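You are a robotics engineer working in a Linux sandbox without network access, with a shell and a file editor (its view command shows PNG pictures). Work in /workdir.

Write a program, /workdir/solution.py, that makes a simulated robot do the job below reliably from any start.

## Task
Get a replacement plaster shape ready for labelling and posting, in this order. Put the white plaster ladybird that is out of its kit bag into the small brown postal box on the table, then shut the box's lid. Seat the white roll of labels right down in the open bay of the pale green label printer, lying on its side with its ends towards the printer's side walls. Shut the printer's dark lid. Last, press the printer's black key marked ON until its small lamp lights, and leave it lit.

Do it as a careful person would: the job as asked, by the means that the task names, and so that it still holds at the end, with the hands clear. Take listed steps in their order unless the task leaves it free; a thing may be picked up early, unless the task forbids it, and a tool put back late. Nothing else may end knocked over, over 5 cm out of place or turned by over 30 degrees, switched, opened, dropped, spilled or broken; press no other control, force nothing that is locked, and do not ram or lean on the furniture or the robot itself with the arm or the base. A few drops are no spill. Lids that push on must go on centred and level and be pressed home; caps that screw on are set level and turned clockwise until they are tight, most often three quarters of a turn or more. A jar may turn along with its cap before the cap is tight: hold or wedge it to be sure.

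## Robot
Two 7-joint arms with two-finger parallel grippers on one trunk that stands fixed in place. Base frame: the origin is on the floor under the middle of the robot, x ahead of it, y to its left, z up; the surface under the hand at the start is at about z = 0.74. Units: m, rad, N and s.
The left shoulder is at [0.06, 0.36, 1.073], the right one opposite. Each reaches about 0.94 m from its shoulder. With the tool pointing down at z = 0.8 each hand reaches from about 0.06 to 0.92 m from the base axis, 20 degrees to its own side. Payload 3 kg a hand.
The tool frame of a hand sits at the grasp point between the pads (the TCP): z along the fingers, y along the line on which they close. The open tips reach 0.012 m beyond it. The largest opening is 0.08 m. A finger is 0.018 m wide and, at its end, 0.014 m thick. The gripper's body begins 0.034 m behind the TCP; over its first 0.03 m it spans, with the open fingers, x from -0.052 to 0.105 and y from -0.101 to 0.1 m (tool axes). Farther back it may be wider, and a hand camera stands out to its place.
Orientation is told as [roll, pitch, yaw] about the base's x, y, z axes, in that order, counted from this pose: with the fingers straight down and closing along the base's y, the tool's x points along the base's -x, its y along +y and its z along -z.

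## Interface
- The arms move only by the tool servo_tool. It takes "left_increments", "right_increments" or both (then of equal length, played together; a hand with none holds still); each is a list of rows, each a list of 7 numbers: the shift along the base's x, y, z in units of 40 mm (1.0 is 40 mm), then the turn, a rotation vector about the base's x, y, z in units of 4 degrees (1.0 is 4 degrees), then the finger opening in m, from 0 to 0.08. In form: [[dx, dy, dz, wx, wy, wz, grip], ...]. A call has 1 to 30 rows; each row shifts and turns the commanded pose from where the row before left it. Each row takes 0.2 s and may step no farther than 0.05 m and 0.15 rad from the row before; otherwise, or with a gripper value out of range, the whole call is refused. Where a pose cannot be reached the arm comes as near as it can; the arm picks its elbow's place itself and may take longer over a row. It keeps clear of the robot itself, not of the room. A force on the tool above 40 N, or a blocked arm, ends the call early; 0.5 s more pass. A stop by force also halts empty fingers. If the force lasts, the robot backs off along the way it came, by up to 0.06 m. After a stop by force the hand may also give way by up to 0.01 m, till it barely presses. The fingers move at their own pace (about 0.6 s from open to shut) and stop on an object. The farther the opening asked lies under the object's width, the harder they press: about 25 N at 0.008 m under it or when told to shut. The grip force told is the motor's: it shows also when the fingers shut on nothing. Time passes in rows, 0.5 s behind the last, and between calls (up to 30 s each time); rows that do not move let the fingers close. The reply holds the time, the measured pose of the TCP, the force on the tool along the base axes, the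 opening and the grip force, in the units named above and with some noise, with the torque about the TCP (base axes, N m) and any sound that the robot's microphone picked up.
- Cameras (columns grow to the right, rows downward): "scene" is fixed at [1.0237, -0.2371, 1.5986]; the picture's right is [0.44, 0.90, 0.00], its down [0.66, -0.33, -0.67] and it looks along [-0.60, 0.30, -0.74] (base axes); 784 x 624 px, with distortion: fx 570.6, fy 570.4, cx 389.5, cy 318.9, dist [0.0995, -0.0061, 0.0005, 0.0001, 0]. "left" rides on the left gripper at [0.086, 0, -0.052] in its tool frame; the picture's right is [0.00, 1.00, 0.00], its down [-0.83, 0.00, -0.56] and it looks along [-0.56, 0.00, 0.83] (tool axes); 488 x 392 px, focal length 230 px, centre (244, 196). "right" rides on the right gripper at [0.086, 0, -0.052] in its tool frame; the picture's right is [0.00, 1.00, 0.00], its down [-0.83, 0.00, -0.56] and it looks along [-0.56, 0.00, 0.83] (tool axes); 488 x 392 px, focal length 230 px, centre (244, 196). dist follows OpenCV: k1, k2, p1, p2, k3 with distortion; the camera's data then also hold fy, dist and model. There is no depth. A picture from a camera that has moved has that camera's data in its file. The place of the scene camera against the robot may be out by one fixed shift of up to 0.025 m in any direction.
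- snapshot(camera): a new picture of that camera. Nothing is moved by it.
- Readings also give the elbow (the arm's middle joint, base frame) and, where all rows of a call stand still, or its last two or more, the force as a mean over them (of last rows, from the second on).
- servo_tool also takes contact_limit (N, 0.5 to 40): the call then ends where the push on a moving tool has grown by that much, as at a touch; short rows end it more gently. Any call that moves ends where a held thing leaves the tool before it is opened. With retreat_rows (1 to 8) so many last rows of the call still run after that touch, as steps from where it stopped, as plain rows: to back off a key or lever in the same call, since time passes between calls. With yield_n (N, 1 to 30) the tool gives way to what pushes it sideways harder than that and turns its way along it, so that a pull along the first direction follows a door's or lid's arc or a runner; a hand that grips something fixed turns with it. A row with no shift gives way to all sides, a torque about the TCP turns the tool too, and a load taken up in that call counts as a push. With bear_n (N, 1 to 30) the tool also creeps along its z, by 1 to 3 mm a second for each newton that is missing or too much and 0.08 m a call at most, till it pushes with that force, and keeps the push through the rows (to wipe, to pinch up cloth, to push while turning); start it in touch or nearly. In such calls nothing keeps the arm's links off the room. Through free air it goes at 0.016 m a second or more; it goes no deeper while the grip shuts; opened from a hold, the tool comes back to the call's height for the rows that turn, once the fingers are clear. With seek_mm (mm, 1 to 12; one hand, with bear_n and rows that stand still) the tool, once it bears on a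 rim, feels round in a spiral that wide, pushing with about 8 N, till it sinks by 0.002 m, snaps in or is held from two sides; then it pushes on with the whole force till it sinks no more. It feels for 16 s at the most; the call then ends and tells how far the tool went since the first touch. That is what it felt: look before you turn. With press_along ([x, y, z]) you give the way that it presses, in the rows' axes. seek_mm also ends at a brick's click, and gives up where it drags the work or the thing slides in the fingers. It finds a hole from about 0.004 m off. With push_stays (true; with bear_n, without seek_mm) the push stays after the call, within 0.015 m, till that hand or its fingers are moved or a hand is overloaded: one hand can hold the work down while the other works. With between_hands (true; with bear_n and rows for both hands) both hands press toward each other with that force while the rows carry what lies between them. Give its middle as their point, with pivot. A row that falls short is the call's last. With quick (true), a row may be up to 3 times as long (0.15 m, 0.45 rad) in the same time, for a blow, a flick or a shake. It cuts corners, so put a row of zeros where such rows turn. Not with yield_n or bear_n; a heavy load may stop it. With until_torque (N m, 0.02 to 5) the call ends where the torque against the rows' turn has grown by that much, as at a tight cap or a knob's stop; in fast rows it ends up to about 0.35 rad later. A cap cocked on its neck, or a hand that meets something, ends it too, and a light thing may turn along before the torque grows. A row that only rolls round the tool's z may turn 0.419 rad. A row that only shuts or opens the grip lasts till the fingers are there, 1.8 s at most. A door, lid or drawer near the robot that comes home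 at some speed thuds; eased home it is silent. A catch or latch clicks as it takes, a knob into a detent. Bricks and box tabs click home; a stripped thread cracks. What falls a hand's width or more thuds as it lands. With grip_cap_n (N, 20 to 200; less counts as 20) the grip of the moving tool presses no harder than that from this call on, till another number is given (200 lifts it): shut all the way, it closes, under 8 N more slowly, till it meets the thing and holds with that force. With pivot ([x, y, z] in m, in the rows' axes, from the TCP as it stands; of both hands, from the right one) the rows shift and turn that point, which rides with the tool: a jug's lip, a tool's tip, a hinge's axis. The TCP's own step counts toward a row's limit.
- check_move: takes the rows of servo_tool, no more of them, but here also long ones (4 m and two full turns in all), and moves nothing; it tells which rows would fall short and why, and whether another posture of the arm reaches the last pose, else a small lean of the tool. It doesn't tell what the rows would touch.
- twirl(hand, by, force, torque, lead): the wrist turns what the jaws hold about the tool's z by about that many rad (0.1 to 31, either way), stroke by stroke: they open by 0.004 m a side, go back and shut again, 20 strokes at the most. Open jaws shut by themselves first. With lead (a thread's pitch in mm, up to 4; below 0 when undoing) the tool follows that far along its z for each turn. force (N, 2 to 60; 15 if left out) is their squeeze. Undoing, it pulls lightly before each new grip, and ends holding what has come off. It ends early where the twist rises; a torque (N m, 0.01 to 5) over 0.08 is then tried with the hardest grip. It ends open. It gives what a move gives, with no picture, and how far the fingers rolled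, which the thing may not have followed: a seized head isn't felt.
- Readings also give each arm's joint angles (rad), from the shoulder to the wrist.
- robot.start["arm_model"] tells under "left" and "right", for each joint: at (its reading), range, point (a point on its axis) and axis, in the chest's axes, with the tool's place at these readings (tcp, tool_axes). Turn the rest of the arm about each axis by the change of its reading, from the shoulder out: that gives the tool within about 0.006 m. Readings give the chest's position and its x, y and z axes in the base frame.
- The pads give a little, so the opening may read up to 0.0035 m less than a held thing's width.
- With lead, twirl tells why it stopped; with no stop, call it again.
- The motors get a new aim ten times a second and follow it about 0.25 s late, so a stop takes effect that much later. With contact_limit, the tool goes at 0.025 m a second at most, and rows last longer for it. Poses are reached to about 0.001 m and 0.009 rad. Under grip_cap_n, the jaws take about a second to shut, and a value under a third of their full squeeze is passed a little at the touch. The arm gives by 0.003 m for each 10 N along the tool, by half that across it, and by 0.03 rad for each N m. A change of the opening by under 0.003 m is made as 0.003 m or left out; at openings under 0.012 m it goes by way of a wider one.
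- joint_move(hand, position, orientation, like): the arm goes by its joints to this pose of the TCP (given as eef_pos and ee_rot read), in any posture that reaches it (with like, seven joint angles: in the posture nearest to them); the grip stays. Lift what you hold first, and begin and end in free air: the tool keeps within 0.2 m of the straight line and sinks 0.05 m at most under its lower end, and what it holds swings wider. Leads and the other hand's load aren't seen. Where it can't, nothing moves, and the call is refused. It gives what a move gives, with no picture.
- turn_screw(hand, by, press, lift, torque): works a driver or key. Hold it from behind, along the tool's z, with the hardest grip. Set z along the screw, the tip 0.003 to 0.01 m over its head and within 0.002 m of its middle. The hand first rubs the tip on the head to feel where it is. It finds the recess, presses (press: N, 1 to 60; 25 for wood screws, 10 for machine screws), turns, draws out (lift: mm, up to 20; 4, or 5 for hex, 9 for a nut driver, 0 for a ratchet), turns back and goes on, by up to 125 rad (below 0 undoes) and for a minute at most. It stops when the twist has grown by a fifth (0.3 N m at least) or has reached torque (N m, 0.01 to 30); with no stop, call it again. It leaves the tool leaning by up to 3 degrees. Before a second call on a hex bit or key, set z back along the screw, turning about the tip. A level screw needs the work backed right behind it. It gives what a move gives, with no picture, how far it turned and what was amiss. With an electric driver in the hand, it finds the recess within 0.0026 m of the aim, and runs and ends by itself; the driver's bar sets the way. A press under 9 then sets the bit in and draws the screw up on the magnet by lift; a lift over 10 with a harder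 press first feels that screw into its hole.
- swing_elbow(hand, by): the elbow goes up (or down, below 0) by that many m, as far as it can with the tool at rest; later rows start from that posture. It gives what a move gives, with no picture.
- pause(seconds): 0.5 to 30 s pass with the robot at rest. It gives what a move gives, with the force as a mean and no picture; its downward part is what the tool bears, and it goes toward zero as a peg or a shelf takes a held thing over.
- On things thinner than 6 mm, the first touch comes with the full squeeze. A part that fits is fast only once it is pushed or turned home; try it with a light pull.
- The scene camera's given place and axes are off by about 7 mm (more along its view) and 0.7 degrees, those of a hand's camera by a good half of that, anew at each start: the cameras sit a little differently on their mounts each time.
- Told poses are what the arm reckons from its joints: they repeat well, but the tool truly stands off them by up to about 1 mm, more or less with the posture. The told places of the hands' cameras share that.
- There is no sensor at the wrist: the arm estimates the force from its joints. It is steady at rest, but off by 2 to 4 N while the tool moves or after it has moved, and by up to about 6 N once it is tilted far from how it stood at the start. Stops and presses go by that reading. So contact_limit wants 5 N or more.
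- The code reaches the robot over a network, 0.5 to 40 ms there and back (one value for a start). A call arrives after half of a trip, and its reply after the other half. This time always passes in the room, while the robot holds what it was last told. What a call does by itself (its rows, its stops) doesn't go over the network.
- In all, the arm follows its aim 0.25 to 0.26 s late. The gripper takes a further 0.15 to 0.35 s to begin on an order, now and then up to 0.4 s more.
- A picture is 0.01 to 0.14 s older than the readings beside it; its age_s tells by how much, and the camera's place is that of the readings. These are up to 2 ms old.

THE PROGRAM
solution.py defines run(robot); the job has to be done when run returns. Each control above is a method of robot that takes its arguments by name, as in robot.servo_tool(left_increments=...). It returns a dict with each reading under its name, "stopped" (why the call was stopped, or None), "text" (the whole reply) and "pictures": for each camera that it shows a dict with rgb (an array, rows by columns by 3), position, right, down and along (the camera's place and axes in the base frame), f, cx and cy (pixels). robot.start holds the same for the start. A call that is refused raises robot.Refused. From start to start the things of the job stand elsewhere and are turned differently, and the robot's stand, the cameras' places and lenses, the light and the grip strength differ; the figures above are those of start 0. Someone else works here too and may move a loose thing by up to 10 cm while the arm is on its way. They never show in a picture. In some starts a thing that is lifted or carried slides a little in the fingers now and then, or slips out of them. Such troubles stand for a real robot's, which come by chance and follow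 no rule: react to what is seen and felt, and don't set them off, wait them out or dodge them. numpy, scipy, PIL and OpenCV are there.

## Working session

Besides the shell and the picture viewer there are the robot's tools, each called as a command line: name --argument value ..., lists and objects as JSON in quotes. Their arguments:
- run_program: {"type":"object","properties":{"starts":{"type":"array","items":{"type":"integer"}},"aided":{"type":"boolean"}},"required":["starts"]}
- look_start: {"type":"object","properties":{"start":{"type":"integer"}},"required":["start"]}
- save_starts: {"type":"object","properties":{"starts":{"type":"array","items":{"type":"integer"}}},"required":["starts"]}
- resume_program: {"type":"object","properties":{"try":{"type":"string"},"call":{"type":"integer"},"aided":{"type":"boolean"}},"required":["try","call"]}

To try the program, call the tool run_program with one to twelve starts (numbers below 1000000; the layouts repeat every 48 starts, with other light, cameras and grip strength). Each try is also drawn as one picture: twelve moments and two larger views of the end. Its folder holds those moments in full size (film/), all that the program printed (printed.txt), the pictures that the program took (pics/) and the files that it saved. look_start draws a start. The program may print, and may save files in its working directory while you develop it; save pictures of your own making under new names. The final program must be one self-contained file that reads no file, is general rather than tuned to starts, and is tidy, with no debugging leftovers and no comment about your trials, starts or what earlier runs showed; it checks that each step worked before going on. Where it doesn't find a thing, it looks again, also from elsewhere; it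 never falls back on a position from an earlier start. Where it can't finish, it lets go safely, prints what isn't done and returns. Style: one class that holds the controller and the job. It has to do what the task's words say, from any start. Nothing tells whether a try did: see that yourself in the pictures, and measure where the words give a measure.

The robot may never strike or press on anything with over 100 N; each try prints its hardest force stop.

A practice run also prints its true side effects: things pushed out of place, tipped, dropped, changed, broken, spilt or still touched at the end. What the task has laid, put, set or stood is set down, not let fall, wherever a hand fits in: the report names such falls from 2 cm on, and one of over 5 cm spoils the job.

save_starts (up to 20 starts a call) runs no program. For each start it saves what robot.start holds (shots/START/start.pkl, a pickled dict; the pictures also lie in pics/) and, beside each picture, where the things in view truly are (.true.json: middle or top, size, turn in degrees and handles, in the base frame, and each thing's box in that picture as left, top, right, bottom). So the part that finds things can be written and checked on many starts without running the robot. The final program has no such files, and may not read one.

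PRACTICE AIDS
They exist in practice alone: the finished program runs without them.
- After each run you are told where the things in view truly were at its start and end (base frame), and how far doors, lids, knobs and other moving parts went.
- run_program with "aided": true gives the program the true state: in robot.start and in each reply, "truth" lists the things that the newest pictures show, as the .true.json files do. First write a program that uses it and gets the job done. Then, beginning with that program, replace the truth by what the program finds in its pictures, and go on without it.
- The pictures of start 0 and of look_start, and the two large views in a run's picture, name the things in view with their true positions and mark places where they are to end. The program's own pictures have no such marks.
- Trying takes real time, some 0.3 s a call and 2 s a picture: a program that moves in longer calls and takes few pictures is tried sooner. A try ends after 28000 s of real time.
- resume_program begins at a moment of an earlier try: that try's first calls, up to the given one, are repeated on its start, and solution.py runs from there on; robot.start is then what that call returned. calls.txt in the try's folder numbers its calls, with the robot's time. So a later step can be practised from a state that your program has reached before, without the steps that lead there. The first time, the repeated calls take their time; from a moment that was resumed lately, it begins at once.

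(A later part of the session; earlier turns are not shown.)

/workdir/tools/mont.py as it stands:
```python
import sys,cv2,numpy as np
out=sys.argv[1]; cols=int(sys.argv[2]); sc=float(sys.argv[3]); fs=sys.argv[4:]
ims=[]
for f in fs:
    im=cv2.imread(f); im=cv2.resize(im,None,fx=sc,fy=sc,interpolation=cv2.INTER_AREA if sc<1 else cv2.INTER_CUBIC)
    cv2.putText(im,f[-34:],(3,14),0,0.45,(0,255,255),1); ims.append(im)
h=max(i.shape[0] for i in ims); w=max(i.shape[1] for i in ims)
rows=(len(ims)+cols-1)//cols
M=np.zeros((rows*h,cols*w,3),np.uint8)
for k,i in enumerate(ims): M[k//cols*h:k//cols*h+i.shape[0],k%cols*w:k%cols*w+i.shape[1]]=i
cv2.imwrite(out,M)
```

View /workdir/v/ver029.png

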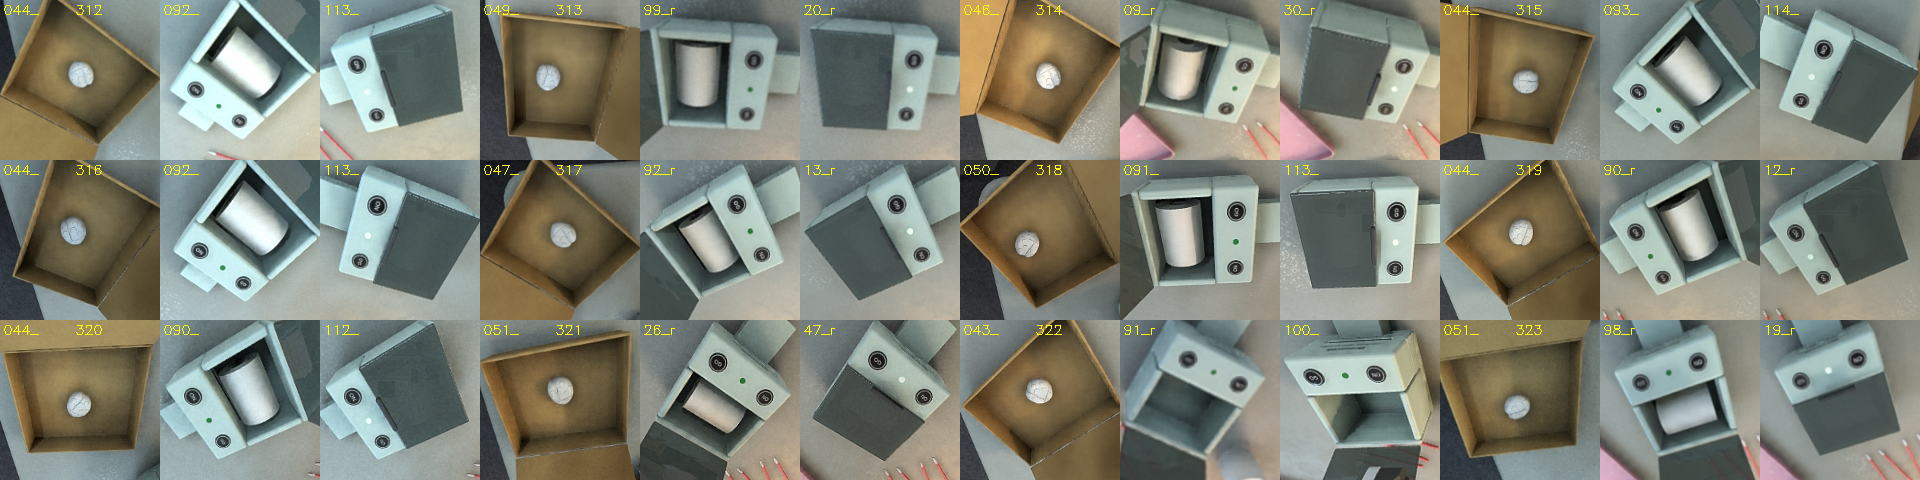

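```bash
cd /workdir && sed -n 1,420p part_job.py
```

```text
class Job:
    """Controls the two arms and does the job."""

    def __init__(self, robot):
        self.robot = robot
        self.reading = robot.start
        self.grip = {hand: float(np.clip(robot.start[hand + "_width"], 0, OPEN)) for hand in HANDS}
        self.active = "left"
        self.places = {}
        self.lids = {kind: lid.open for kind, lid in LIDS.items()}
        self.overview = []
        self.free_spots = np.zeros((0, 2))
        self.held = None
        self.pad_views = {hand: [] for hand in HANDS}
        self.mounts = {hand: np.zeros(6) for hand in HANDS}

    # ------------------------------------------------------------- moving
    def pose(self, hand):
        position = np.array(self.reading[hand + "_eef_pos"])
        axes = Rotation.from_euler("xyz", self.reading[hand + "_ee_rot"]).as_matrix() @ FINGERS_DOWN
        bearing = position - SHOULDER[hand]
        last_joint = self.reading[hand + "_joint angles"][6] * (1 if hand == "left" else -1)
        return tool_pose(position, axes, np.arctan2(bearing[1], bearing[0]) + last_joint)

    def width(self, hand):
        return self.reading[hand + "_width"]

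    def rows(self, hand, poses):
        rows = []
        for a, b in zip(poses, poses[1:]):
            swing = Rotation.from_matrix(tool_axes(b) @ tool_axes(a).T).as_rotvec()
            rows.append([*((b[:3] - a[:3]) / 0.04).tolist(), *(swing / DEG / 4).tolist(), self.grip[hand]])
        return rows

    def play(self, hand, rows, **options):
        """Play the rows; returns why they were stopped, or None."""
        for first in range(0, len(rows), 30):
            self.reading = self.robot.servo_tool(**{hand + "_increments": rows[first:first + 30]}, **options)
            if self.reading["stopped"]:
                return self.reading["stopped"]
        return None

    def move(self, hand, poses, step=FREE, **options):
        """Move along straight lines through the poses; returns why the move was stopped, or None."""
        start = self.pose(hand)
        path = between([start, *poses], step, 0.13 if step >= FREE else 0.09)
        return self.play(hand, self.rows(hand, [start, *path]), **options)

    def arrived(self, hand, pose, tolerance=0.004):
        error = self.pose(hand) - pose
        return np.linalg.norm(error[:3]) < tolerance and np.linalg.norm([wrap(error[3]), *error[4:]]) < 0.05

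    def set_grip(self, hand, opening):
        self.grip[hand] = opening
        self.play(hand, [[0, 0, 0, 0, 0, 0, opening]])

    def touch(self, hand, pose, beyond, force):
        """Creep down through the pose until something is met; returns the tool's height above the pose."""
        if not self.move(hand, [raised(pose, 0.005)], NEAR, contact_limit=force):
            self.move(hand, [raised(pose, -beyond)], CREEP, contact_limit=force)
        return self.pose(hand)[2] - pose[2]

    def park(self, hand):
        if not self.arrived(hand, REST[hand], 0.02):
            self.travel(hand, REST[hand])

    def use(self, hand, opening):
        """Get the other arm out of this one's way, and set the opening that the fingers take as they move."""
        self.park(HANDS[1 - HANDS.index(hand)])
        self.active, self.grip[hand] = hand, opening

    def travel(self, hand, goal):
        """Go up, across and down to the goal; says whether the tool got there."""
        load = self.held if self.held and self.held.hand == hand else None
        stopped = self.move(hand, self.plan_route(hand, goal, load), LOADED if load else FREE)
        if not stopped and not self.arrived(hand, goal):
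            self.move(hand, [goal], LOADED)
        return not stopped and self.arrived(hand, goal, 0.01)

    # ----------------------------------------------------------- planning
    def solids(self, kind, with_lid=True):
        """Where the parts of the box or the printer are."""
        return solids_of(kind, self.places[kind], self.lids[kind] if with_lid else None)

    def obstacles(self, without=None):
        """Points on the things that are known to stand on the table."""
        points = [np.zeros((0, 3))]
        for kind, place in self.places.items():
            if kind != without:
                points.append(surface(self.solids(kind), 0.009) if kind in BODIES else hull_at(kind, place))
        return np.vstack(points)

    def is_bare(self, spot):
        return (np.linalg.norm(self.free_spots - spot[:2], axis=1) < 0.035).any()

    def ways_for(self, load, start, goal):
        """Ways for a load, straight or with a bend, each with a cost for passing over things or near the table's edge.

        The roll may finish its turn beside the goal and come in endwise.
        """
        outline = cv2.convexHull(np.vstack([self.free_spots, start[:2], goal[:2]]).astype(np.float32))
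        ends, things = [[goal]], self.solids("printer")
        if load.kind == "roll":
            ends += [[shifted(goal, side * turn(goal[3])[:, 1]), goal] for side in (0.1, -0.1)]
            things += self.solids("box")
        for end in ends:
            aside = unit(np.cross(UP, end[0][:3] - start[:3]))
            bends = [shifted(start + share * (end[0] - start), offset * aside)
                     for share in (0.3, 0.7) for offset in np.arange(-0.25, 0.26, 0.05)]
            for way in [[start, *end]] + [[start, bend, *end] for bend in bends if self.is_bare(bend)]:
                below = np.array([origin_of(pose) for pose in between(way, 0.01, 0.045)])
                inside = np.array([cv2.pointPolygonTest(outline, point[:2].tolist(), True) for point in below])
                yield way, 0.005 * np.sum((gap_to(below, things) < 0.03) + ramp(inside, 0.04, -0.06) ** 2)

    def plan_route(self, hand, goal, load):
        """The corners of a low way to the goal that keeps clear of everything; a load rather goes round than over."""
        start = self.pose(hand)
        points = self.obstacles(without=load and load.kind)
        solids = PALM + fingers(OPEN if load else self.grip[hand]) + ([load.solid] if load else [])
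        heights = TABLE + (load.hang if load else TIP) + np.arange(0.05, 0.27, 0.015)
        routes = []
        for way, cost in self.ways_for(load, start, goal) if load else [([start, goal], 0)]:
            cost += 0.2 * np.linalg.norm(np.diff(way, axis=0)[:, :2], axis=1).sum() + 0.005 * len(way)
            routes += [SimpleNamespace(corners=[raised(pose, max(0, height - pose[2])) for pose in way],
                                       cost=cost + height) for height in heights]

        def blocked(route):
            if any(self.strain(hand, [pose], solids, points) > 1 for pose in route.corners[1:-1]):
                return np.inf
            poses = between(route.corners, 0.015, 0.15)[:-1]
            return 0 if all(clearance(hand, pose, solids, points) > 0.018 for pose in poses) else np.inf

        route = cheapest(routes, blocked)
        corners = route.corners if route else [raised(pose, max(0, heights[-1] - pose[2])) for pose in (start, goal)]
        path = [start, *corners, goal]
        return [b for a, b in zip(path, path[1:]) if np.abs(b - a).max() > 1e-3] or [goal]

    def options(self, hands, position, axes, cost, **more):
        """An option for each way in which one of the hands can take a pose."""
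        out = []
        for hand in hands:
            if np.linalg.norm(position - 0.207 * axes[:, 2] - SHOULDER[hand]) > WRIST_REACH + 0.088:
                continue
            for pose in with_turns(hand, position, axes):
                _, _, reach, twist = arm_shape(hand, pose)
                if reach < WRIST_REACH:
                    effort = np.linalg.norm(pose[4:]) / (10 * DEG) + 0.25 * abs(twist) + 0.6 * (hand != self.active)
                    out.append(SimpleNamespace(hand=hand, pose=pose, cost=cost + effort, **more))
        return out

    @staticmethod
    def strain(hand, poses, solids, points, wanted=0.02):
        """The cost of stretching the arm and of passing near things in these poses; inf if it cannot be done."""
        shapes = [arm_shape(hand, pose) for pose in poses]
        reach = max(shape[2] for shape in shapes)
        low, high = WRIST_TURN[hand]
        if reach > WRIST_REACH or not all(low - 0.1 < shape[3] < high + 0.1 for shape in shapes):
            return np.inf
        gap = wanted
        for pose in poses:
            lowest = pose[2] + (PALM_CORNERS @ tool_axes(pose)[2]).min()
            gap = min(gap, lowest - TABLE, clearance(hand, pose, solids, points))
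            if gap < 0.003:
                return np.inf
        return 40 * max(0, reach - 0.675) + 8 * (1 - gap / wanted) ** 2

    @staticmethod
    def way_in(pose, back):
        """The poses passed on the way down to a pose, the last stretch along the fingers."""
        hover = backed(pose, back)
        return [pose, backed(pose, back / 2), hover] + [raised(hover, h) for h in (0.03, 0.06, 0.09)]

    def plan_view(self, point, height, hands=HANDS, twists=(0, -0.6, 0.6, -1.2, 1.2, -1.8, 1.8)):
        """A pose from which a hand's camera has the point in clear view."""
        points = self.obstacles()
        walls = [part for kind in BODIES if kind in self.places for part in self.solids(kind)]
        marks = point + rings([(0.012, 0.012)], [0.003], 6)
        options = []
        for hand, twist, pull in itertools.product(hands, twists, (0, 0.04, 0.08, 0.12, 0.16, 0.2)):
            outward = unit((point - SHOULDER[hand]) * [1, 1, 0])
            position = (point - pull * outward) * [1, 1, 0] + (TABLE + height) * UP
            axes = nodded(np.arctan2(outward[1], outward[0]) + twist, 0)
            options += self.options([hand], position, axes, 15 * pull)

        def extra_cost(option):
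            axes = tool_axes(option.pose)
            eye = option.pose[:3] + axes @ CAMERA_PLACE
            x, y, z = (point - eye) @ axes @ CAMERA_AXES
            if abs(x) > 0.7 * z or not -0.6 * z < y < 0.25 * z:
                return np.inf
            cover = hidden(marks, eye, walls, 0.0).mean()
            return 6 * cover + self.strain(option.hand, [option.pose], PALM + fingers(OPEN), points)

        return cheapest(options, extra_cost)

    def ladybird_grasps(self):
        place = self.places["ladybird"]
        pad = surface([cuboid(-PAD, PAD, 0, 0, -0.006, TIP)], 0.001)
        options = []
        nods = [*degrees(0, 7, 14, 20), *DEG * np.r_[27, 34, 40, 45]]
        for yaw, nod in itertools.product(np.arange(0, 360, 10) * DEG, nods):
            axes = nodded(yaw, nod)
            spread = pad @ axes.T
            lowest = spread[:, 2].min()
            middle = spread[spread[:, 2] < lowest + 0.007].mean(0)
            position = origin_of(place) - [middle[0], middle[1], lowest - 0.0015]
            options += self.options(HANDS, position, axes, 0, opening=0.056, size=(0.030, 0.039))
        return options

    def roll_end_grasps(self, hands=HANDS):
        """Grasps by the upper edge of the two ends, so that the roll hangs far below the fingertips."""
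        place = self.places["roll"]
        options = []
        for side, nod in itertools.product(degrees(90), degrees(0, 8, 16, 24, 32, 40)):
            axes = nodded(place[2] + side, nod)
            position = origin_of(place) + ROLL_RADIUS * UP - ROLL_DEPTH * axes[:, 2]
            options += self.options(hands, position, axes, 0, opening=OPEN, size=(0.059, 0.067))
        return [] if stands(place) else options

    def roll_top_grasps(self):
        """Grasps across the top of the standing roll; in the bay the fingertips stay just above the rim."""
        place = self.places["roll"]
        options = []
        for yaw, nod in itertools.product(np.arange(0, 360, 15) * DEG, np.arange(-36, 13, 6) * DEG):
            axes = nodded(yaw, nod)
            position = origin_of(place) - axes @ [np.clip(-0.02 * nod, -0.007, 0.007), 0, TIP]
            lowest = (surface(fingers(0), 1.0) @ axes[2]).min()
            position[2] = TABLE - lowest + (RIM + 0.0012 if self.holder_of(place) else ROLL_LENGTH - 0.016)
            options += self.options(HANDS, position, axes, 0, opening=0.064, size=(0.042, 0.05))
        return options

    def roll_moving_grasps(self):
        """Any grasp across the roll or by its ends that is good enough for moving it on the table."""
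        place = self.places["roll"]
        if stands(place):
            return self.roll_top_grasps()
        tips = surface(fingers(0.072), 1.0)
        nods = [*degrees(0, 12, 22, 30), *DEG * np.r_[37, 43, 49]]
        slides = (0, 0.011, 0.017, 0.023, 0.028)
        across = itertools.product((0, np.pi), degrees(0, 10, 19, 28), nods, degrees(0, 7, 13, 19), slides)
        by_ends = itertools.product(degrees(90), degrees(0, 8), nods, degrees(0, 8), [None])
        options = []
        for side, skew, nod, cant, slide in itertools.chain(across, by_ends):
            axes = nodded(place[2] + side + skew, nod, cant)
            cost = (abs(skew) + abs(cant) / 2) / (10 * DEG)
            middle = origin_of(place) + ROLL_RADIUS * UP
            if slide is None:
                options += self.options(HANDS, middle - 0.025 * axes[:, 2], axes, 2 * cost, opening=OPEN,
                                        size=(0.059, 0.072))
            elif (offset := slide + 0.028 * abs(skew)) < 0.029:
                along = turn(place[2])[:, 0]
                position = middle - 0.007 * axes[:, 2] - slide * np.sign(along @ axes[:, 2]) * along
                if position[2] + (tips @ axes[2]).min() > TABLE + 0.002:
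                    options += self.options(HANDS, position, axes, cost + 80 * slide + 700 * max(0, offset - 0.021),
                                            opening=0.068 + 0.024 * abs(skew), size=(0.042, 0.07))
        return options

    def plan_grasp(self, kind, options):
        place, points = self.places[kind], self.obstacles(without=kind)
        own, over_rim = hull_at(kind, place), stands(place) and self.holder_of(place)

        def extra_cost(option):
            if clearance(option.hand, option.pose, PALM, own) < 0.002:
                return np.inf
            solids = PALM if over_rim else PALM + fingers(option.opening)
            return self.strain(option.hand, self.way_in(option.pose, HOVER), solids, points)

        return cheapest(options, extra_cost)

    def plan_into_box(self):
        """Where the fingers let the ladybird go, just above the floor."""
        place, hand, nod = self.places["box"], self.held.hand, np.arcsin(tool_axes(self.held.pose)[2, 0])
        points = self.obstacles(without="ladybird")
        points = points[points[:, 2] > TABLE + BOX_FLOOR + 0.002]
        options = []
        for yaw, tilt, y in itertools.product(np.arange(0, 360, 15) * DEG, np.array([0, 6, -6, 11, -11]) * DEG,
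                                              (-0.008, -0.022, 0.006)):
            axes = nodded(place[2] + yaw, tilt)
            position = on_table(place, [0, y, BOX_FLOOR + 0.003]) - TIP * axes[:, 2]
            options += self.options([hand], position, axes, 20 * abs(y + 0.008) + abs(tilt - nod) / (8 * DEG))
        return cheapest(options, lambda o: self.strain(
            hand, [raised(o.pose, h) for h in np.arange(0, 0.16, 0.02)], PALM + fingers(0.052), points, 0.012))

    def plan_into_bay(self, hand):
        """Where the fingertips rest on the side walls with the roll hanging in the bay."""
        place = self.places["printer"]
        points = self.obstacles(without="roll")
        options = []
        for side, tilt, cant in itertools.product((90, -90), np.array([4, 8, 12, 16, 20, 25, 30, 35]) * DEG,
                                                  degrees(0, 3, 6, 9, 12, 15)):
            axes = nodded(place[2] + side * DEG, -np.sign(side) * tilt, cant)
            lowest = (surface(fingers(ROLL_LENGTH), 1.0) @ axes[2]).min()
            position = on_table(place, [0, -0.003, 0]) - ROLL_DEPTH * axes[:, 2]
            position[2] = TABLE + RIM - lowest
            options += self.options([hand], position, axes, abs(cant) / (2 * DEG))
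        return cheapest(options, lambda o: self.strain(
            o.hand, [raised(o.pose, h) for h in np.arange(0, 0.13, 0.015)], PALM, points, 0.012))

    def lid_sweep(self, kind, axes, side):
        """Tool positions that push the lid shut from behind with closed fingers, or None if the hand is in the way."""
        lid, place = LIDS[kind], self.places[kind]
        own = turn(place[2]).T @ axes
        tips = surface(fingers(0), 0.002) @ own.T
        positions = []
        for angle in np.linspace(self.lids[kind] + 0.011 / lid.push_radius, 0, 20):
            frame = lid_axes(angle)
            local, pointing = tips @ frame, frame.T @ own[:, 2]
            position = np.array([side, -lid.push_radius, 0]) - TIP * pointing
            if pointing[2] > 0:
                overlap = (lid.length - lid.push_radius) * unit(pointing[1:])[0]
                position[1] = overlap - lid.length - local[:, 1].max()
            position[2] = lid.face - local[local[:, 1] + position[1] > -lid.length - 0.001, 2].min()
            position = frame @ position + lid.hinge
            if gap_to((surface(lid_solids(kind, angle), 0.008) - position) @ own, PALM).min() < 0.006:
                return None
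            positions.append(on_table(place, position))
        return positions

    def plan_lid(self, kind):
        lid, place = LIDS[kind], self.places[kind]
        points = np.vstack([self.obstacles(without=kind), surface(self.solids(kind, with_lid=False), 0.009)])
        everything = self.obstacles()
        edge = on_table(place, lid_axes(self.lids[kind]) @ [0, -lid.push_radius, 0] + lid.hinge)
        outer = turn(place[2]) @ lid_axes(self.lids[kind])[:, 2]
        leans = [np.zeros(3)] + [size * DEG * turn(way * DEG)[:, 0] for size in (10, 20, 28, 35, 42, 48)
                                 for way in range(0, 360, 30)]
        options = []
        for yaw, lean, side in itertools.product(np.arange(0, 360, 30) * DEG, leans, lid.push_sides):
            axes = rotation(lean) @ nodded(place[2] + yaw, 0)
            if axes[:, 2] @ outer < np.sin(68 * DEG):
                cost = abs(np.sin(2 * yaw)) + 0.3 * abs(np.cos(yaw)) + 30 * abs(side)
                options.append(SimpleNamespace(axes=axes, side=side, extra=cost,
                                               cost=cost + np.linalg.norm(lean) / (10 * DEG)))

        def extra_cost(option):
            if not self.options(HANDS, edge + turn(place[2])[:, 0] * option.side, option.axes, 0):
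                return np.inf
            positions = self.lid_sweep(kind, option.axes, option.side)
            if positions is None:
                return np.inf

            def path_cost(way):
                way.poses = [np.array([*position, *way.pose[3:]]) for position in positions]
                way_in = self.way_in(way.pose, 0.04)
                return (self.strain(way.hand, way.poses + [raised(way.poses[-1], 0.06)], PALM, points)
                        + self.strain(way.hand, way_in, PALM + fingers(0), everything, 0.006)
                        + self.strain(way.hand, way.poses[:-3], fingers(0), points, 0.006))

            option.way = cheapest(self.options(HANDS, positions[0], option.axes, option.extra), path_cost)
            return np.inf if option.way is None else option.way.total - option.cost

        best = cheapest(options, extra_cost)
        return best and best.way

    def plan_key(self):
        """A pose in which one corner of the closed fingertips rests on the ON key."""
        place = self.places["printer"]
        points = self.obstacles()
        corners = surface(fingers(0)[:2], 1.0)
        options = []
        for yaw, nod, cant in itertools.product(np.arange(0, 360, 15) * DEG, degrees(9, 18, 27, 36), degrees(7)):
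            axes = nodded(place[2] + yaw, nod, cant)
            corner = corners[np.argmin(corners @ axes[2])]
            position = on_table(place, ON_KEY) - axes @ (corner * [0.8, 0.85, 1])
            if gap_to((on_table(place, [GO_KEY]) - position) @ axes, fingers(0))[0] > 0.025:
                options += self.options(HANDS, position, axes, 0.5 * abs(wrap(yaw - 90 * DEG)))
        return cheapest(options, lambda o: self.strain(
            o.hand, [raised(o.pose, h) for h in np.arange(0, 0.1, 0.02)], PALM, points))

    def plan_roll_stand(self, grasp, next_grasp):
        """Where on the bare table to lay the roll so that next_grasp() finds an easy one.

        A roll that stood is set on the edge of its foot, leant so far that it settles on its side.
        """
        old, printer = self.places["roll"], self.places["printer"]
        points = self.obstacles(without="roll")
        axes, offset, yaw = tool_axes(grasp.pose), grasp.pose[:3] - origin_of(old), old[2]
        if stands(old):
            yaw = grasp.pose[3]
            ahead, across, _ = turn(yaw).T
            lean = rotation(TOPPLE * across)
            axes, offset = lean @ axes, lean @ (offset - old[3] * UP - ROLL_RADIUS * ahead) - ROLL_LENGTH / 2 * ahead
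        options = []
        for spot in self.free_spots:
            if np.linalg.norm(points[:, :2] - spot, axis=1).min() < 0.07:
                continue
            for swing in np.arange(-180, 180, 20) * DEG:
                if stands(old) and turn(swing) @ axes[:, 2] @ unit(origin_of(spot) - SHOULDER[grasp.hand]) > 0.7:
                    continue
                cost = 4 * np.linalg.norm(spot - old[:2]) + 4 * np.linalg.norm(spot - printer[:2]) + 0.2 * abs(swing)
                options += self.options([grasp.hand], origin_of(spot) + turn(swing) @ offset, turn(swing) @ axes,
                                        cost, place=np.array([*spot, yaw + swing]))

        def extra_cost(option):
            cost = self.strain(grasp.hand, self.way_in(option.pose, HOVER), PALM + fingers(grasp.opening), points)
            return cost if cost == np.inf else cost + max(0, self.cost_at("roll", option.place, next_grasp) - 1.5)

        return cheapest(options, extra_cost)

    def cost_at(self, kind, place, plan):
        """What plan() would cost if a thing lay at another place."""
        old, self.places[kind] = self.places[kind], place
        option = plan()
        self.places[kind] = old
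        return np.inf if option is None else option.total

    def presses_on(self, kind):
        """Poses with an edge of the closed fingertips on the middle of the thing's top; on the roll it lies across."""
        place, corners = self.places[kind], surface(fingers(0)[:2], 1.0)
        top = np.array([*place[:2], hull_at(kind, place)[:, 2].max()])
        if kind == "roll":
            yaws, cants = np.r_[-60:61:6, 120:241:6] * DEG, [0]
        else:
            yaws, cants = np.arange(0, 360, 12) * DEG, degrees(0, 8, 18, 28)
        options = []
        for yaw, nod, cant in itertools.product(yaws, degrees(6, 14, 21, 27, 33, 39, 45, 50), cants):
            axes = nodded(place[2] + yaw, nod, cant)
            spread = corners @ axes.T
```

```bash
cd /workdir && d=runs/029_start322/pics; python3 tools/mont.py v/m.png 4 0.9 $d/068_left.png $d/071_left.png $d/074_left.png $d/083_left.png $d/085_left.png $d/091_right.png $d/097_left.png $d/100_left.png; sed -n 420,470p part_job.py
```

```text
            spread = corners @ axes.T
            lowest = spread[spread[:, 2] < spread[:, 2].min() + 1e-4].mean(0)
            options += self.options(HANDS, top - lowest, axes, 3 * abs(cant) + (kind == "roll") * abs(np.sin(yaw)))
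        return options

    def plan_drag(self, kind, next_grasp):
        """A stroke that slides a thing over bare table to where next_grasp() finds one; the roll goes endwise."""
        old, points, tool = self.places[kind], self.obstacles(without=kind), PALM + fingers(0)
        hull, low = hull_at(kind, old), points[points[:, 2] < TABLE + 0.05]
        presses = list(itertools.islice(
            (press for press in sorted(self.presses_on(kind), key=lambda press: press.cost)
             if self.strain(press.hand, self.way_in(press.pose, HOVER), tool, points) < np.inf), 25))
        slides = []
        for way, length in itertools.product(range(0, 360, 180 if kind == "roll" else 24), (0.02, 0.04, 0.07)):
            shift = length * turn(old[2] + way * DEG)[:, 0]
            place = np.array([*(old[:2] + shift[:2]), *old[2:]])
            if self.is_bare(place) and all(gap_to_line(low, point + 0.2 * shift, point + shift).min() > 0.008
                                           for point in hull[::3]):
                slides.append(SimpleNamespace(shift=shift, place=place, cost=30 * length))

        def extra_cost(slide):
            def stroke_cost(press):
                poses = [shifted(press.pose, share * slide.shift) for share in (0.25, 0.5, 0.75, 1)]
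                return self.strain(press.hand, poses + self.way_in(poses[-1], HOVER) + [press.pose], tool, points)

            slide.press = cheapest(presses, stroke_cost)
            return np.inf if slide.press is None else slide.press.total + self.cost_at(kind, slide.place, next_grasp)

        return cheapest(slides, extra_cost)

    # ------------------------------------------------------------- seeing
    def look(self, hand):
        """A new picture from a hand's camera, with the camera's place corrected by where it shows the pads."""
        return self.develop(hand, self.robot.snapshot(camera=hand)["pictures"][hand])

    def develop(self, hand, shot):
        lens = np.array([shot["f"], shot["cx"] - 0.5, shot["cy"] - 0.5])
        if self.width(hand) > OPEN - 0.001 and len(self.pad_views[hand]) < 5:
            self.pad_views[hand].append(shot["rgb"])
            self.mounts[hand] = mount_of(np.mean(self.pad_views[hand], 0), lens)
        shift, swing = self.mounts[hand].reshape(2, 3)
        axes = np.column_stack([shot["right"], shot["down"], shot["along"]]) @ rotation(-swing)
        pose = self.pose(hand)
        parts = PALM[:1] + fingers(self.width(hand)) + ([self.held.solid] if self.held else [])
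        return picture_of(shot["rgb"], lens, shot["position"] - axes @ shift, axes,
                          placed(parts, tool_axes(pose), pose[:3]))

    def holder_of(self, place):
        """The box or the printer, if the place lies in its hollow."""
        for kind, room in HOLLOWS.items():
            if kind in self.places:
```

View /workdir/v/m.png

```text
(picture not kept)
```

```bash
cd /workdir && cat tools/standplan.py; cat dev.py; cat /tmp/stub.py; cat droptest2.py; cat tools/data.py
```

```text
import sys,pickle,time,glob; sys.path[:0]=['/workdir','/workdir/tools']
from routes import *
def do(s):
    o=['%2d'%s]; rng=np.random.default_rng(s)
    for x,y,fl in ((.02,.008,BAY_FLOOR),(-.02,-.008,BAY_FLOOR),(0,0,BAY_FLOOR),(.12,-.02,0),(-.09,0,0)):
        j=mk(s); j.free_spots=pickle.load(open(SP[s],'rb'))['spots']; del j.places['ladybird']; j.lids['box']=0
        j.places['roll']=np.array([*on_table(j.places['printer'],[x,y,0])[:2],0,fl])
        if gap_to(hull_at('roll',j.places['roll']),j.solids('box')).min()<.002: o.append('| box'); continue
        ways=[w for w in (j.plan_into_bay(h) for h in HANDS) if w]; hands=[w.hand for w in ways if w.total<min(x.total for x in ways)+3]
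        plan=lambda: j.plan_grasp('roll',j.roll_end_grasps(hands)); t=time.process_time()
        g=j.plan_grasp('roll',j.roll_moving_grasps()); st=g and j.plan_roll_stand(g,plan)
        o+=['|',f(g),'%3.0f'%(np.arcsin(tool_axes(g.pose)[2,0])/DEG) if g else '',f(st),'%2.0fs'%(time.process_time()-t)]
    return ' '.join(o)
if __name__=='__main__':
    with mp.Pool(2) as p: print('\n'.join(p.map(do,[int(a) for a in sys.argv[1:]] or sorted(SP),1)))
"""Development wrapper: logs pictures, sightings and stops. Truth (if given) is only used for the log."""
import sys,pickle,time,os; sys.path[:0]=['/workdir','/workdir/tools']
from job import *; import job
from layouts import places
def table(tr):
    T={}
    for t in (tr.get('things',tr) if isinstance(tr,dict) else tr or []): T.setdefault(t['name']+('_site' if t['name']=='postal box' and 'top' in t else ''),t)
    return T
import builtins
np.set_printoptions(suppress=True,precision=3,linewidth=200)
def _print(*a):
    t=' '.join(('%.4f'%x if isinstance(x,float) else str(x)) for x in a); open('log.txt','a').write(t+'\n')
    if not t.startswith(('Done','touch','.')): builtins.print(t)
print=job.print=_print
def chain(depth=2):
    c=[]; f=sys._getframe(depth)
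    while f and f.f_code.co_name!='work':
        if f.f_code.co_name[0]!='<' and f.f_code.co_filename.endswith('job.py'): c.append(f.f_code.co_name)
        f=f.f_back
    return c
class Logged(Job):
    n=0; known={}
    inject=0; rng=np.random.default_rng()
    def play(s,hand,rows,**o):
        c=chain()
        if s.inject and s.held and 'carry' in c and s.rng.random()<.6 and not getattr(s,'slip_'+s.held.kind,0)>=s.inject:
            setattr(s,'slip_'+s.held.kind,getattr(s,'slip_'+s.held.kind,0)+1)
            k=s.rng.integers(1,len(rows)+1); super().play(hand,rows[:k]); w=s.width(hand)
            super().play(hand,[[0]*6+[min(OPEN,w+.008)]]); super().play(hand,[[0]*7]); print('  INJECT',s.held.kind,k,len(rows),s.pose(hand)[:3]); return 'left'
        r=super().play(hand,rows,**o)
        if s.held: print('.held',s.held.kind,s.width(hand),r)
        if r and not ('contact_limit' in o and 'as much as was asked' in r and 'touch' in c): print('  STOP t%.0f'%s.reading['time'],c[1:3],r[:110],np.round(s.pose(hand),3),s.width(hand))
        return r
    def travel(s,hand,goal):
        r=super().travel(hand,goal)
        if not r: print('  travel short t%.0f'%s.reading['time'],chain()[:2],hand,np.round(goal,3),np.round(s.pose(hand)-goal,3),s.reading[hand+'_joint angles'])
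        return r
    def look(s,hand):
        o=s.robot.snapshot(camera=hand); d=dict(o['pictures'][hand]); T=table(o.get('truth')); s.known={**s.known,**T}
        p=s.develop(hand,d); p.n=s.n; p.T=T; s.n+=1
        p.rec=dict(pic={k:v for k,v in d.items() if k!='rgb'},png=cv2.imencode('.png',np.array(d['rgb']))[1],camera=hand,truth=T,known=s.known,chain=chain(),kinds=[],found={},
                 places=dict(s.places),lids=dict(s.lids),read={k:v for k,v in s.reading.items() if k.startswith(('left','right','time'))},held=s.held is not None,grip=dict(s.grip),eye=p.eye,axes=p.axes,blockers=p.blockers,spots=s.free_spots)
        pickle.dump(p.rec,open('p%03d.pkl'%p.n,'wb'))
        return p
    def find(s,kind,p,near=None):
        r=super().find(kind,p,near); t=places(p.T).get(kind); c=chain()
        p.rec['kinds'].append(kind); p.rec['found'][kind]=r and (r.place,r.score); p.rec.setdefault('before',{})[kind]=dict(s.places); pickle.dump(p.rec,open('p%03d.pkl'%p.n,'wb'))
        e=place_change(kind,t,r.place) if r and t is not None else 0; mv=place_change(kind,near,r.place) if r and near is not None else 0
        loud=near is not None and (e>.006 or mv>.012 or not r and c[0]!='has_moved')
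        print('  find' if loud else '.find','p%d t%.0f'%(p.n,s.reading['time']),kind,'/'.join(c[:3]),'%.2f'%r.score if r else None,r.place if r else '','err %.1f moved %.0f'%(e*1000,mv*1000))
        return r
    def inspect(s,kind):
        try: return super().inspect(kind)
        finally:
            t=s.known.get({'roll':'label roll','ladybird':'plaster ladybird'}.get(kind))
            if t and (kind=='ladybird' and t['tilt']>5 or t['centre'][2]>{'roll':.778,'ladybird':.752}[kind]): print('  ODD',kind,t['centre'],t['yaw'],t['tilt'])
    def gauge_lid(s,kind,p):
        a=s.lids[kind]; super().gauge_lid(kind,p)
        if a!=s.lids[kind]: print('  lid p%d'%p.n,kind,a/DEG,'->',s.lids[kind]/DEG)
    def survey(s,shift=0.):
        if s.overview: print('  survey again',shift,chain()[:3])
        super().survey(shift)
    def move_roll(s,*a): print('  move_roll',s.places['roll']); super().move_roll(*a)
    def touch(s,hand,pose,beyond,force):
        h=super().touch(hand,pose,beyond,force); print('touch t%.0f'%s.reading['time'],chain()[:1],h,s.reading.get('heard')); return h
    def drag(s,kind,*a): print('  drag',kind,s.places[kind]); super().drag(kind,*a); print('  dragged',s.places[kind])
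    def plan_route(s,hand,goal,load):
        t=time.process_time(); r=super().plan_route(hand,goal,load)
        if load: print('.route',load.kind,'%.1fs'%(time.process_time()-t),[np.round(p[:3],3).tolist() for p in r])
        return r
import sys; sys.path.insert(0,"/workdir")
from dev import *
def run(robot): Logged(robot).work()
from dev import *
import dev
class Drop(Logged):
    """own drop at the bay's edge, then the normal load_roll"""
    todo=1
    def carry(s,goal):
        if s.todo and s.held.kind=='roll' and s.holder_of(goal)=='printer':
            s.todo-=1; hand=s.held.hand; start=s.pose(hand); P=s.places['printer']; rng=np.random.default_rng()
            way=s.plan_route(hand,goal,s.held); path=between([start,*way],.004,1)
            L=np.array([(q[:3]+ROLL_DEPTH*tool_axes(q)[:,2]-origin_of(P))@turn(P[2]) for q in path])
            k=rng.choice(np.flatnonzero((abs(L[:,0])<.08)&(abs(L[:,0])>.02)&(abs(L[:,1])<.04)))
            s.move(hand,way[:-1] if np.linalg.norm(way[-2][:2]-goal[:2])>.05 else way[:-2],LOADED)
            if not s.holds(): s.todo+=1; return s.still_held()
            s.move(hand,[path[k]],LOADED); s.set_grip(hand,.074); s.set_grip(hand,0.); dev._print('DROP',L[k]); return s.still_held()
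        return super().carry(goal)
    def work(s):
        s.find_things(); s.places.pop('ladybird') if 0 else None
        try: s.load_roll(); dev._print('LOADED',s.reading['time'])
        except RuntimeError as e: dev._print('FAILED',e)
        s.withdraw()
"""Logged pictures with truth, as calibrated pictures."""
import sys,os; sys.path[:0]=['/workdir','/workdir/tools']
import job; from job import *; from recs import *; from layouts import places,things
np.set_printoptions(suppress=True,precision=3,linewidth=200)
LID={'box':'postal box lid','printer':'printer lid'}
def lens_of(p): return np.array([p['f'],p['cx']-.5,p['cy']-.5])
def run_recs(run):
    R=[load(f) for f in sorted(glob.glob(run+'/p[0-9]*.pkl'))]; M={}
    for h in HANDS:
        ims=[r['pic']['rgb'] for r in R if r['camera']==h and r['read'][h+'_width']>.079][:5]
        if ims: M[h]=mount_of(np.mean(ims,0),lens_of([r for r in R if r['camera']==h][0]['pic']))
    for r in R:
        h=r['camera']; p=r['pic']; m=M[h]; told=np.array([p['right'],p['down'],p['along']]).T
        axes=told@rotation(m[3:]).T; eye=p['position']-axes@m[:3]
        ta=Rotation.from_euler('xyz',r['read'][h+'_ee_rot']).as_matrix()@FINGERS_DOWN; pos=np.array(r['read'][h+'_eef_pos']); w=r['read'][h+'_width']
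        parts=fingers(w)+PALM[:1]
        if r['held']: parts=parts+([cuboid(-.024,.024,-.032,.032,.005,.052)] if w>.055 else [cuboid(-.025,.025,-.025,.025,-.02,.03)] if w>.042 else [cuboid(-.019,.019,-.019,.019,-.003,.014)])
        r['picture']=picture_of(p['rgb'],lens_of(p),eye,axes,placed(parts,ta,pos)); r['true']=places(r['truth']); r['name']=run[5:].replace('start','')+'/'+r['file'][-7:-4]
        r['tlid']={k:r['known'][n]['now']*DEG for k,n in LID.items() if n in r['known']}
    return R
def runs(pat='runs/0[1-9]*'): return [r for r in sorted(glob.glob(pat)) if glob.glob(r+'/p000.pkl')]
def wanted(r):
    """kinds that the job asks of this picture"""
    c=r['chain']
    if 'kinds' in r: return r['kinds']
    if 'survey' in c: return list(PLANES)
    if 'switch_on' in c: return ['printer']
    if 'move_roll' in c: return ['roll']
    if 'pack_ladybird' in c: return ['box'] if r['held'] else ['ladybird']
    if 'load_roll' in c: return ['printer'] if r['held'] else ['roll']
    p=r['picture']; best=min((k for k in r['places'] if k in ('box','printer') or 'find_things' in c and k=='roll'),key=lambda k:np.linalg.norm(project(p,on_table(r['places'][k],VIEW_POINTS[k]))-[244,150]))
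    return [best]
def err(kind,a,b):
    return np.linalg.norm(a[:2]-b[:2]), 0 if kind=='ladybird' else abs(wrap(a[2]-b[2],np.pi if kind=='roll' else 2*np.pi))/DEG
def known_solids(r,k):
    P={**places(r['known'])}; return [s for n in BODIES if n!=k and n in P for s in solids_of(n,P[n],r['tlid'].get(n,LIDS[n].open))]
def floor_of(r,k,q):
    P=places(r['known'])
    if k=='roll' and 'printer' in P and np.linalg.norm(P['printer'][:2]-q[:2])<.025: return BAY_FLOOR
    if k=='ladybird' and 'box' in P and np.linalg.norm(P['box'][:2]-q[:2])<.06: return BOX_FLOOR
    return 0
def thumb(r,k,place,edges,t):
    p=r['picture']; c=project(p,on_table(place,[0,0,.02])); d=np.linalg.norm(p.eye-origin_of(place)); h=(.06 if k in HULLS else .2 if k=='box' else .12)*230/d; n=150 if k in HULLS else 240; sc=n/(2*h)
    M=np.array([[sc,0,n/2-sc*c[0]],[0,sc,n/2-sc*c[1]]]); im=cv2.warpAffine(np.ascontiguousarray(r['pic']['rgb'][...,::-1]),M,(n,n),flags=cv2.INTER_CUBIC)
    for q in project(p,edges[::2 if k in HULLS else 1,:3]): cv2.circle(im,tuple((M@[*q,1]).round().astype(int)),1,(0,0,255),-1)
    for i,l in enumerate(t.split('|')): cv2.putText(im,l,(2,11+12*i),0,.38,(0,0,0),3); cv2.putText(im,l,(2,11+12*i),0,.38,(0,255,255),1)
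    return im
```

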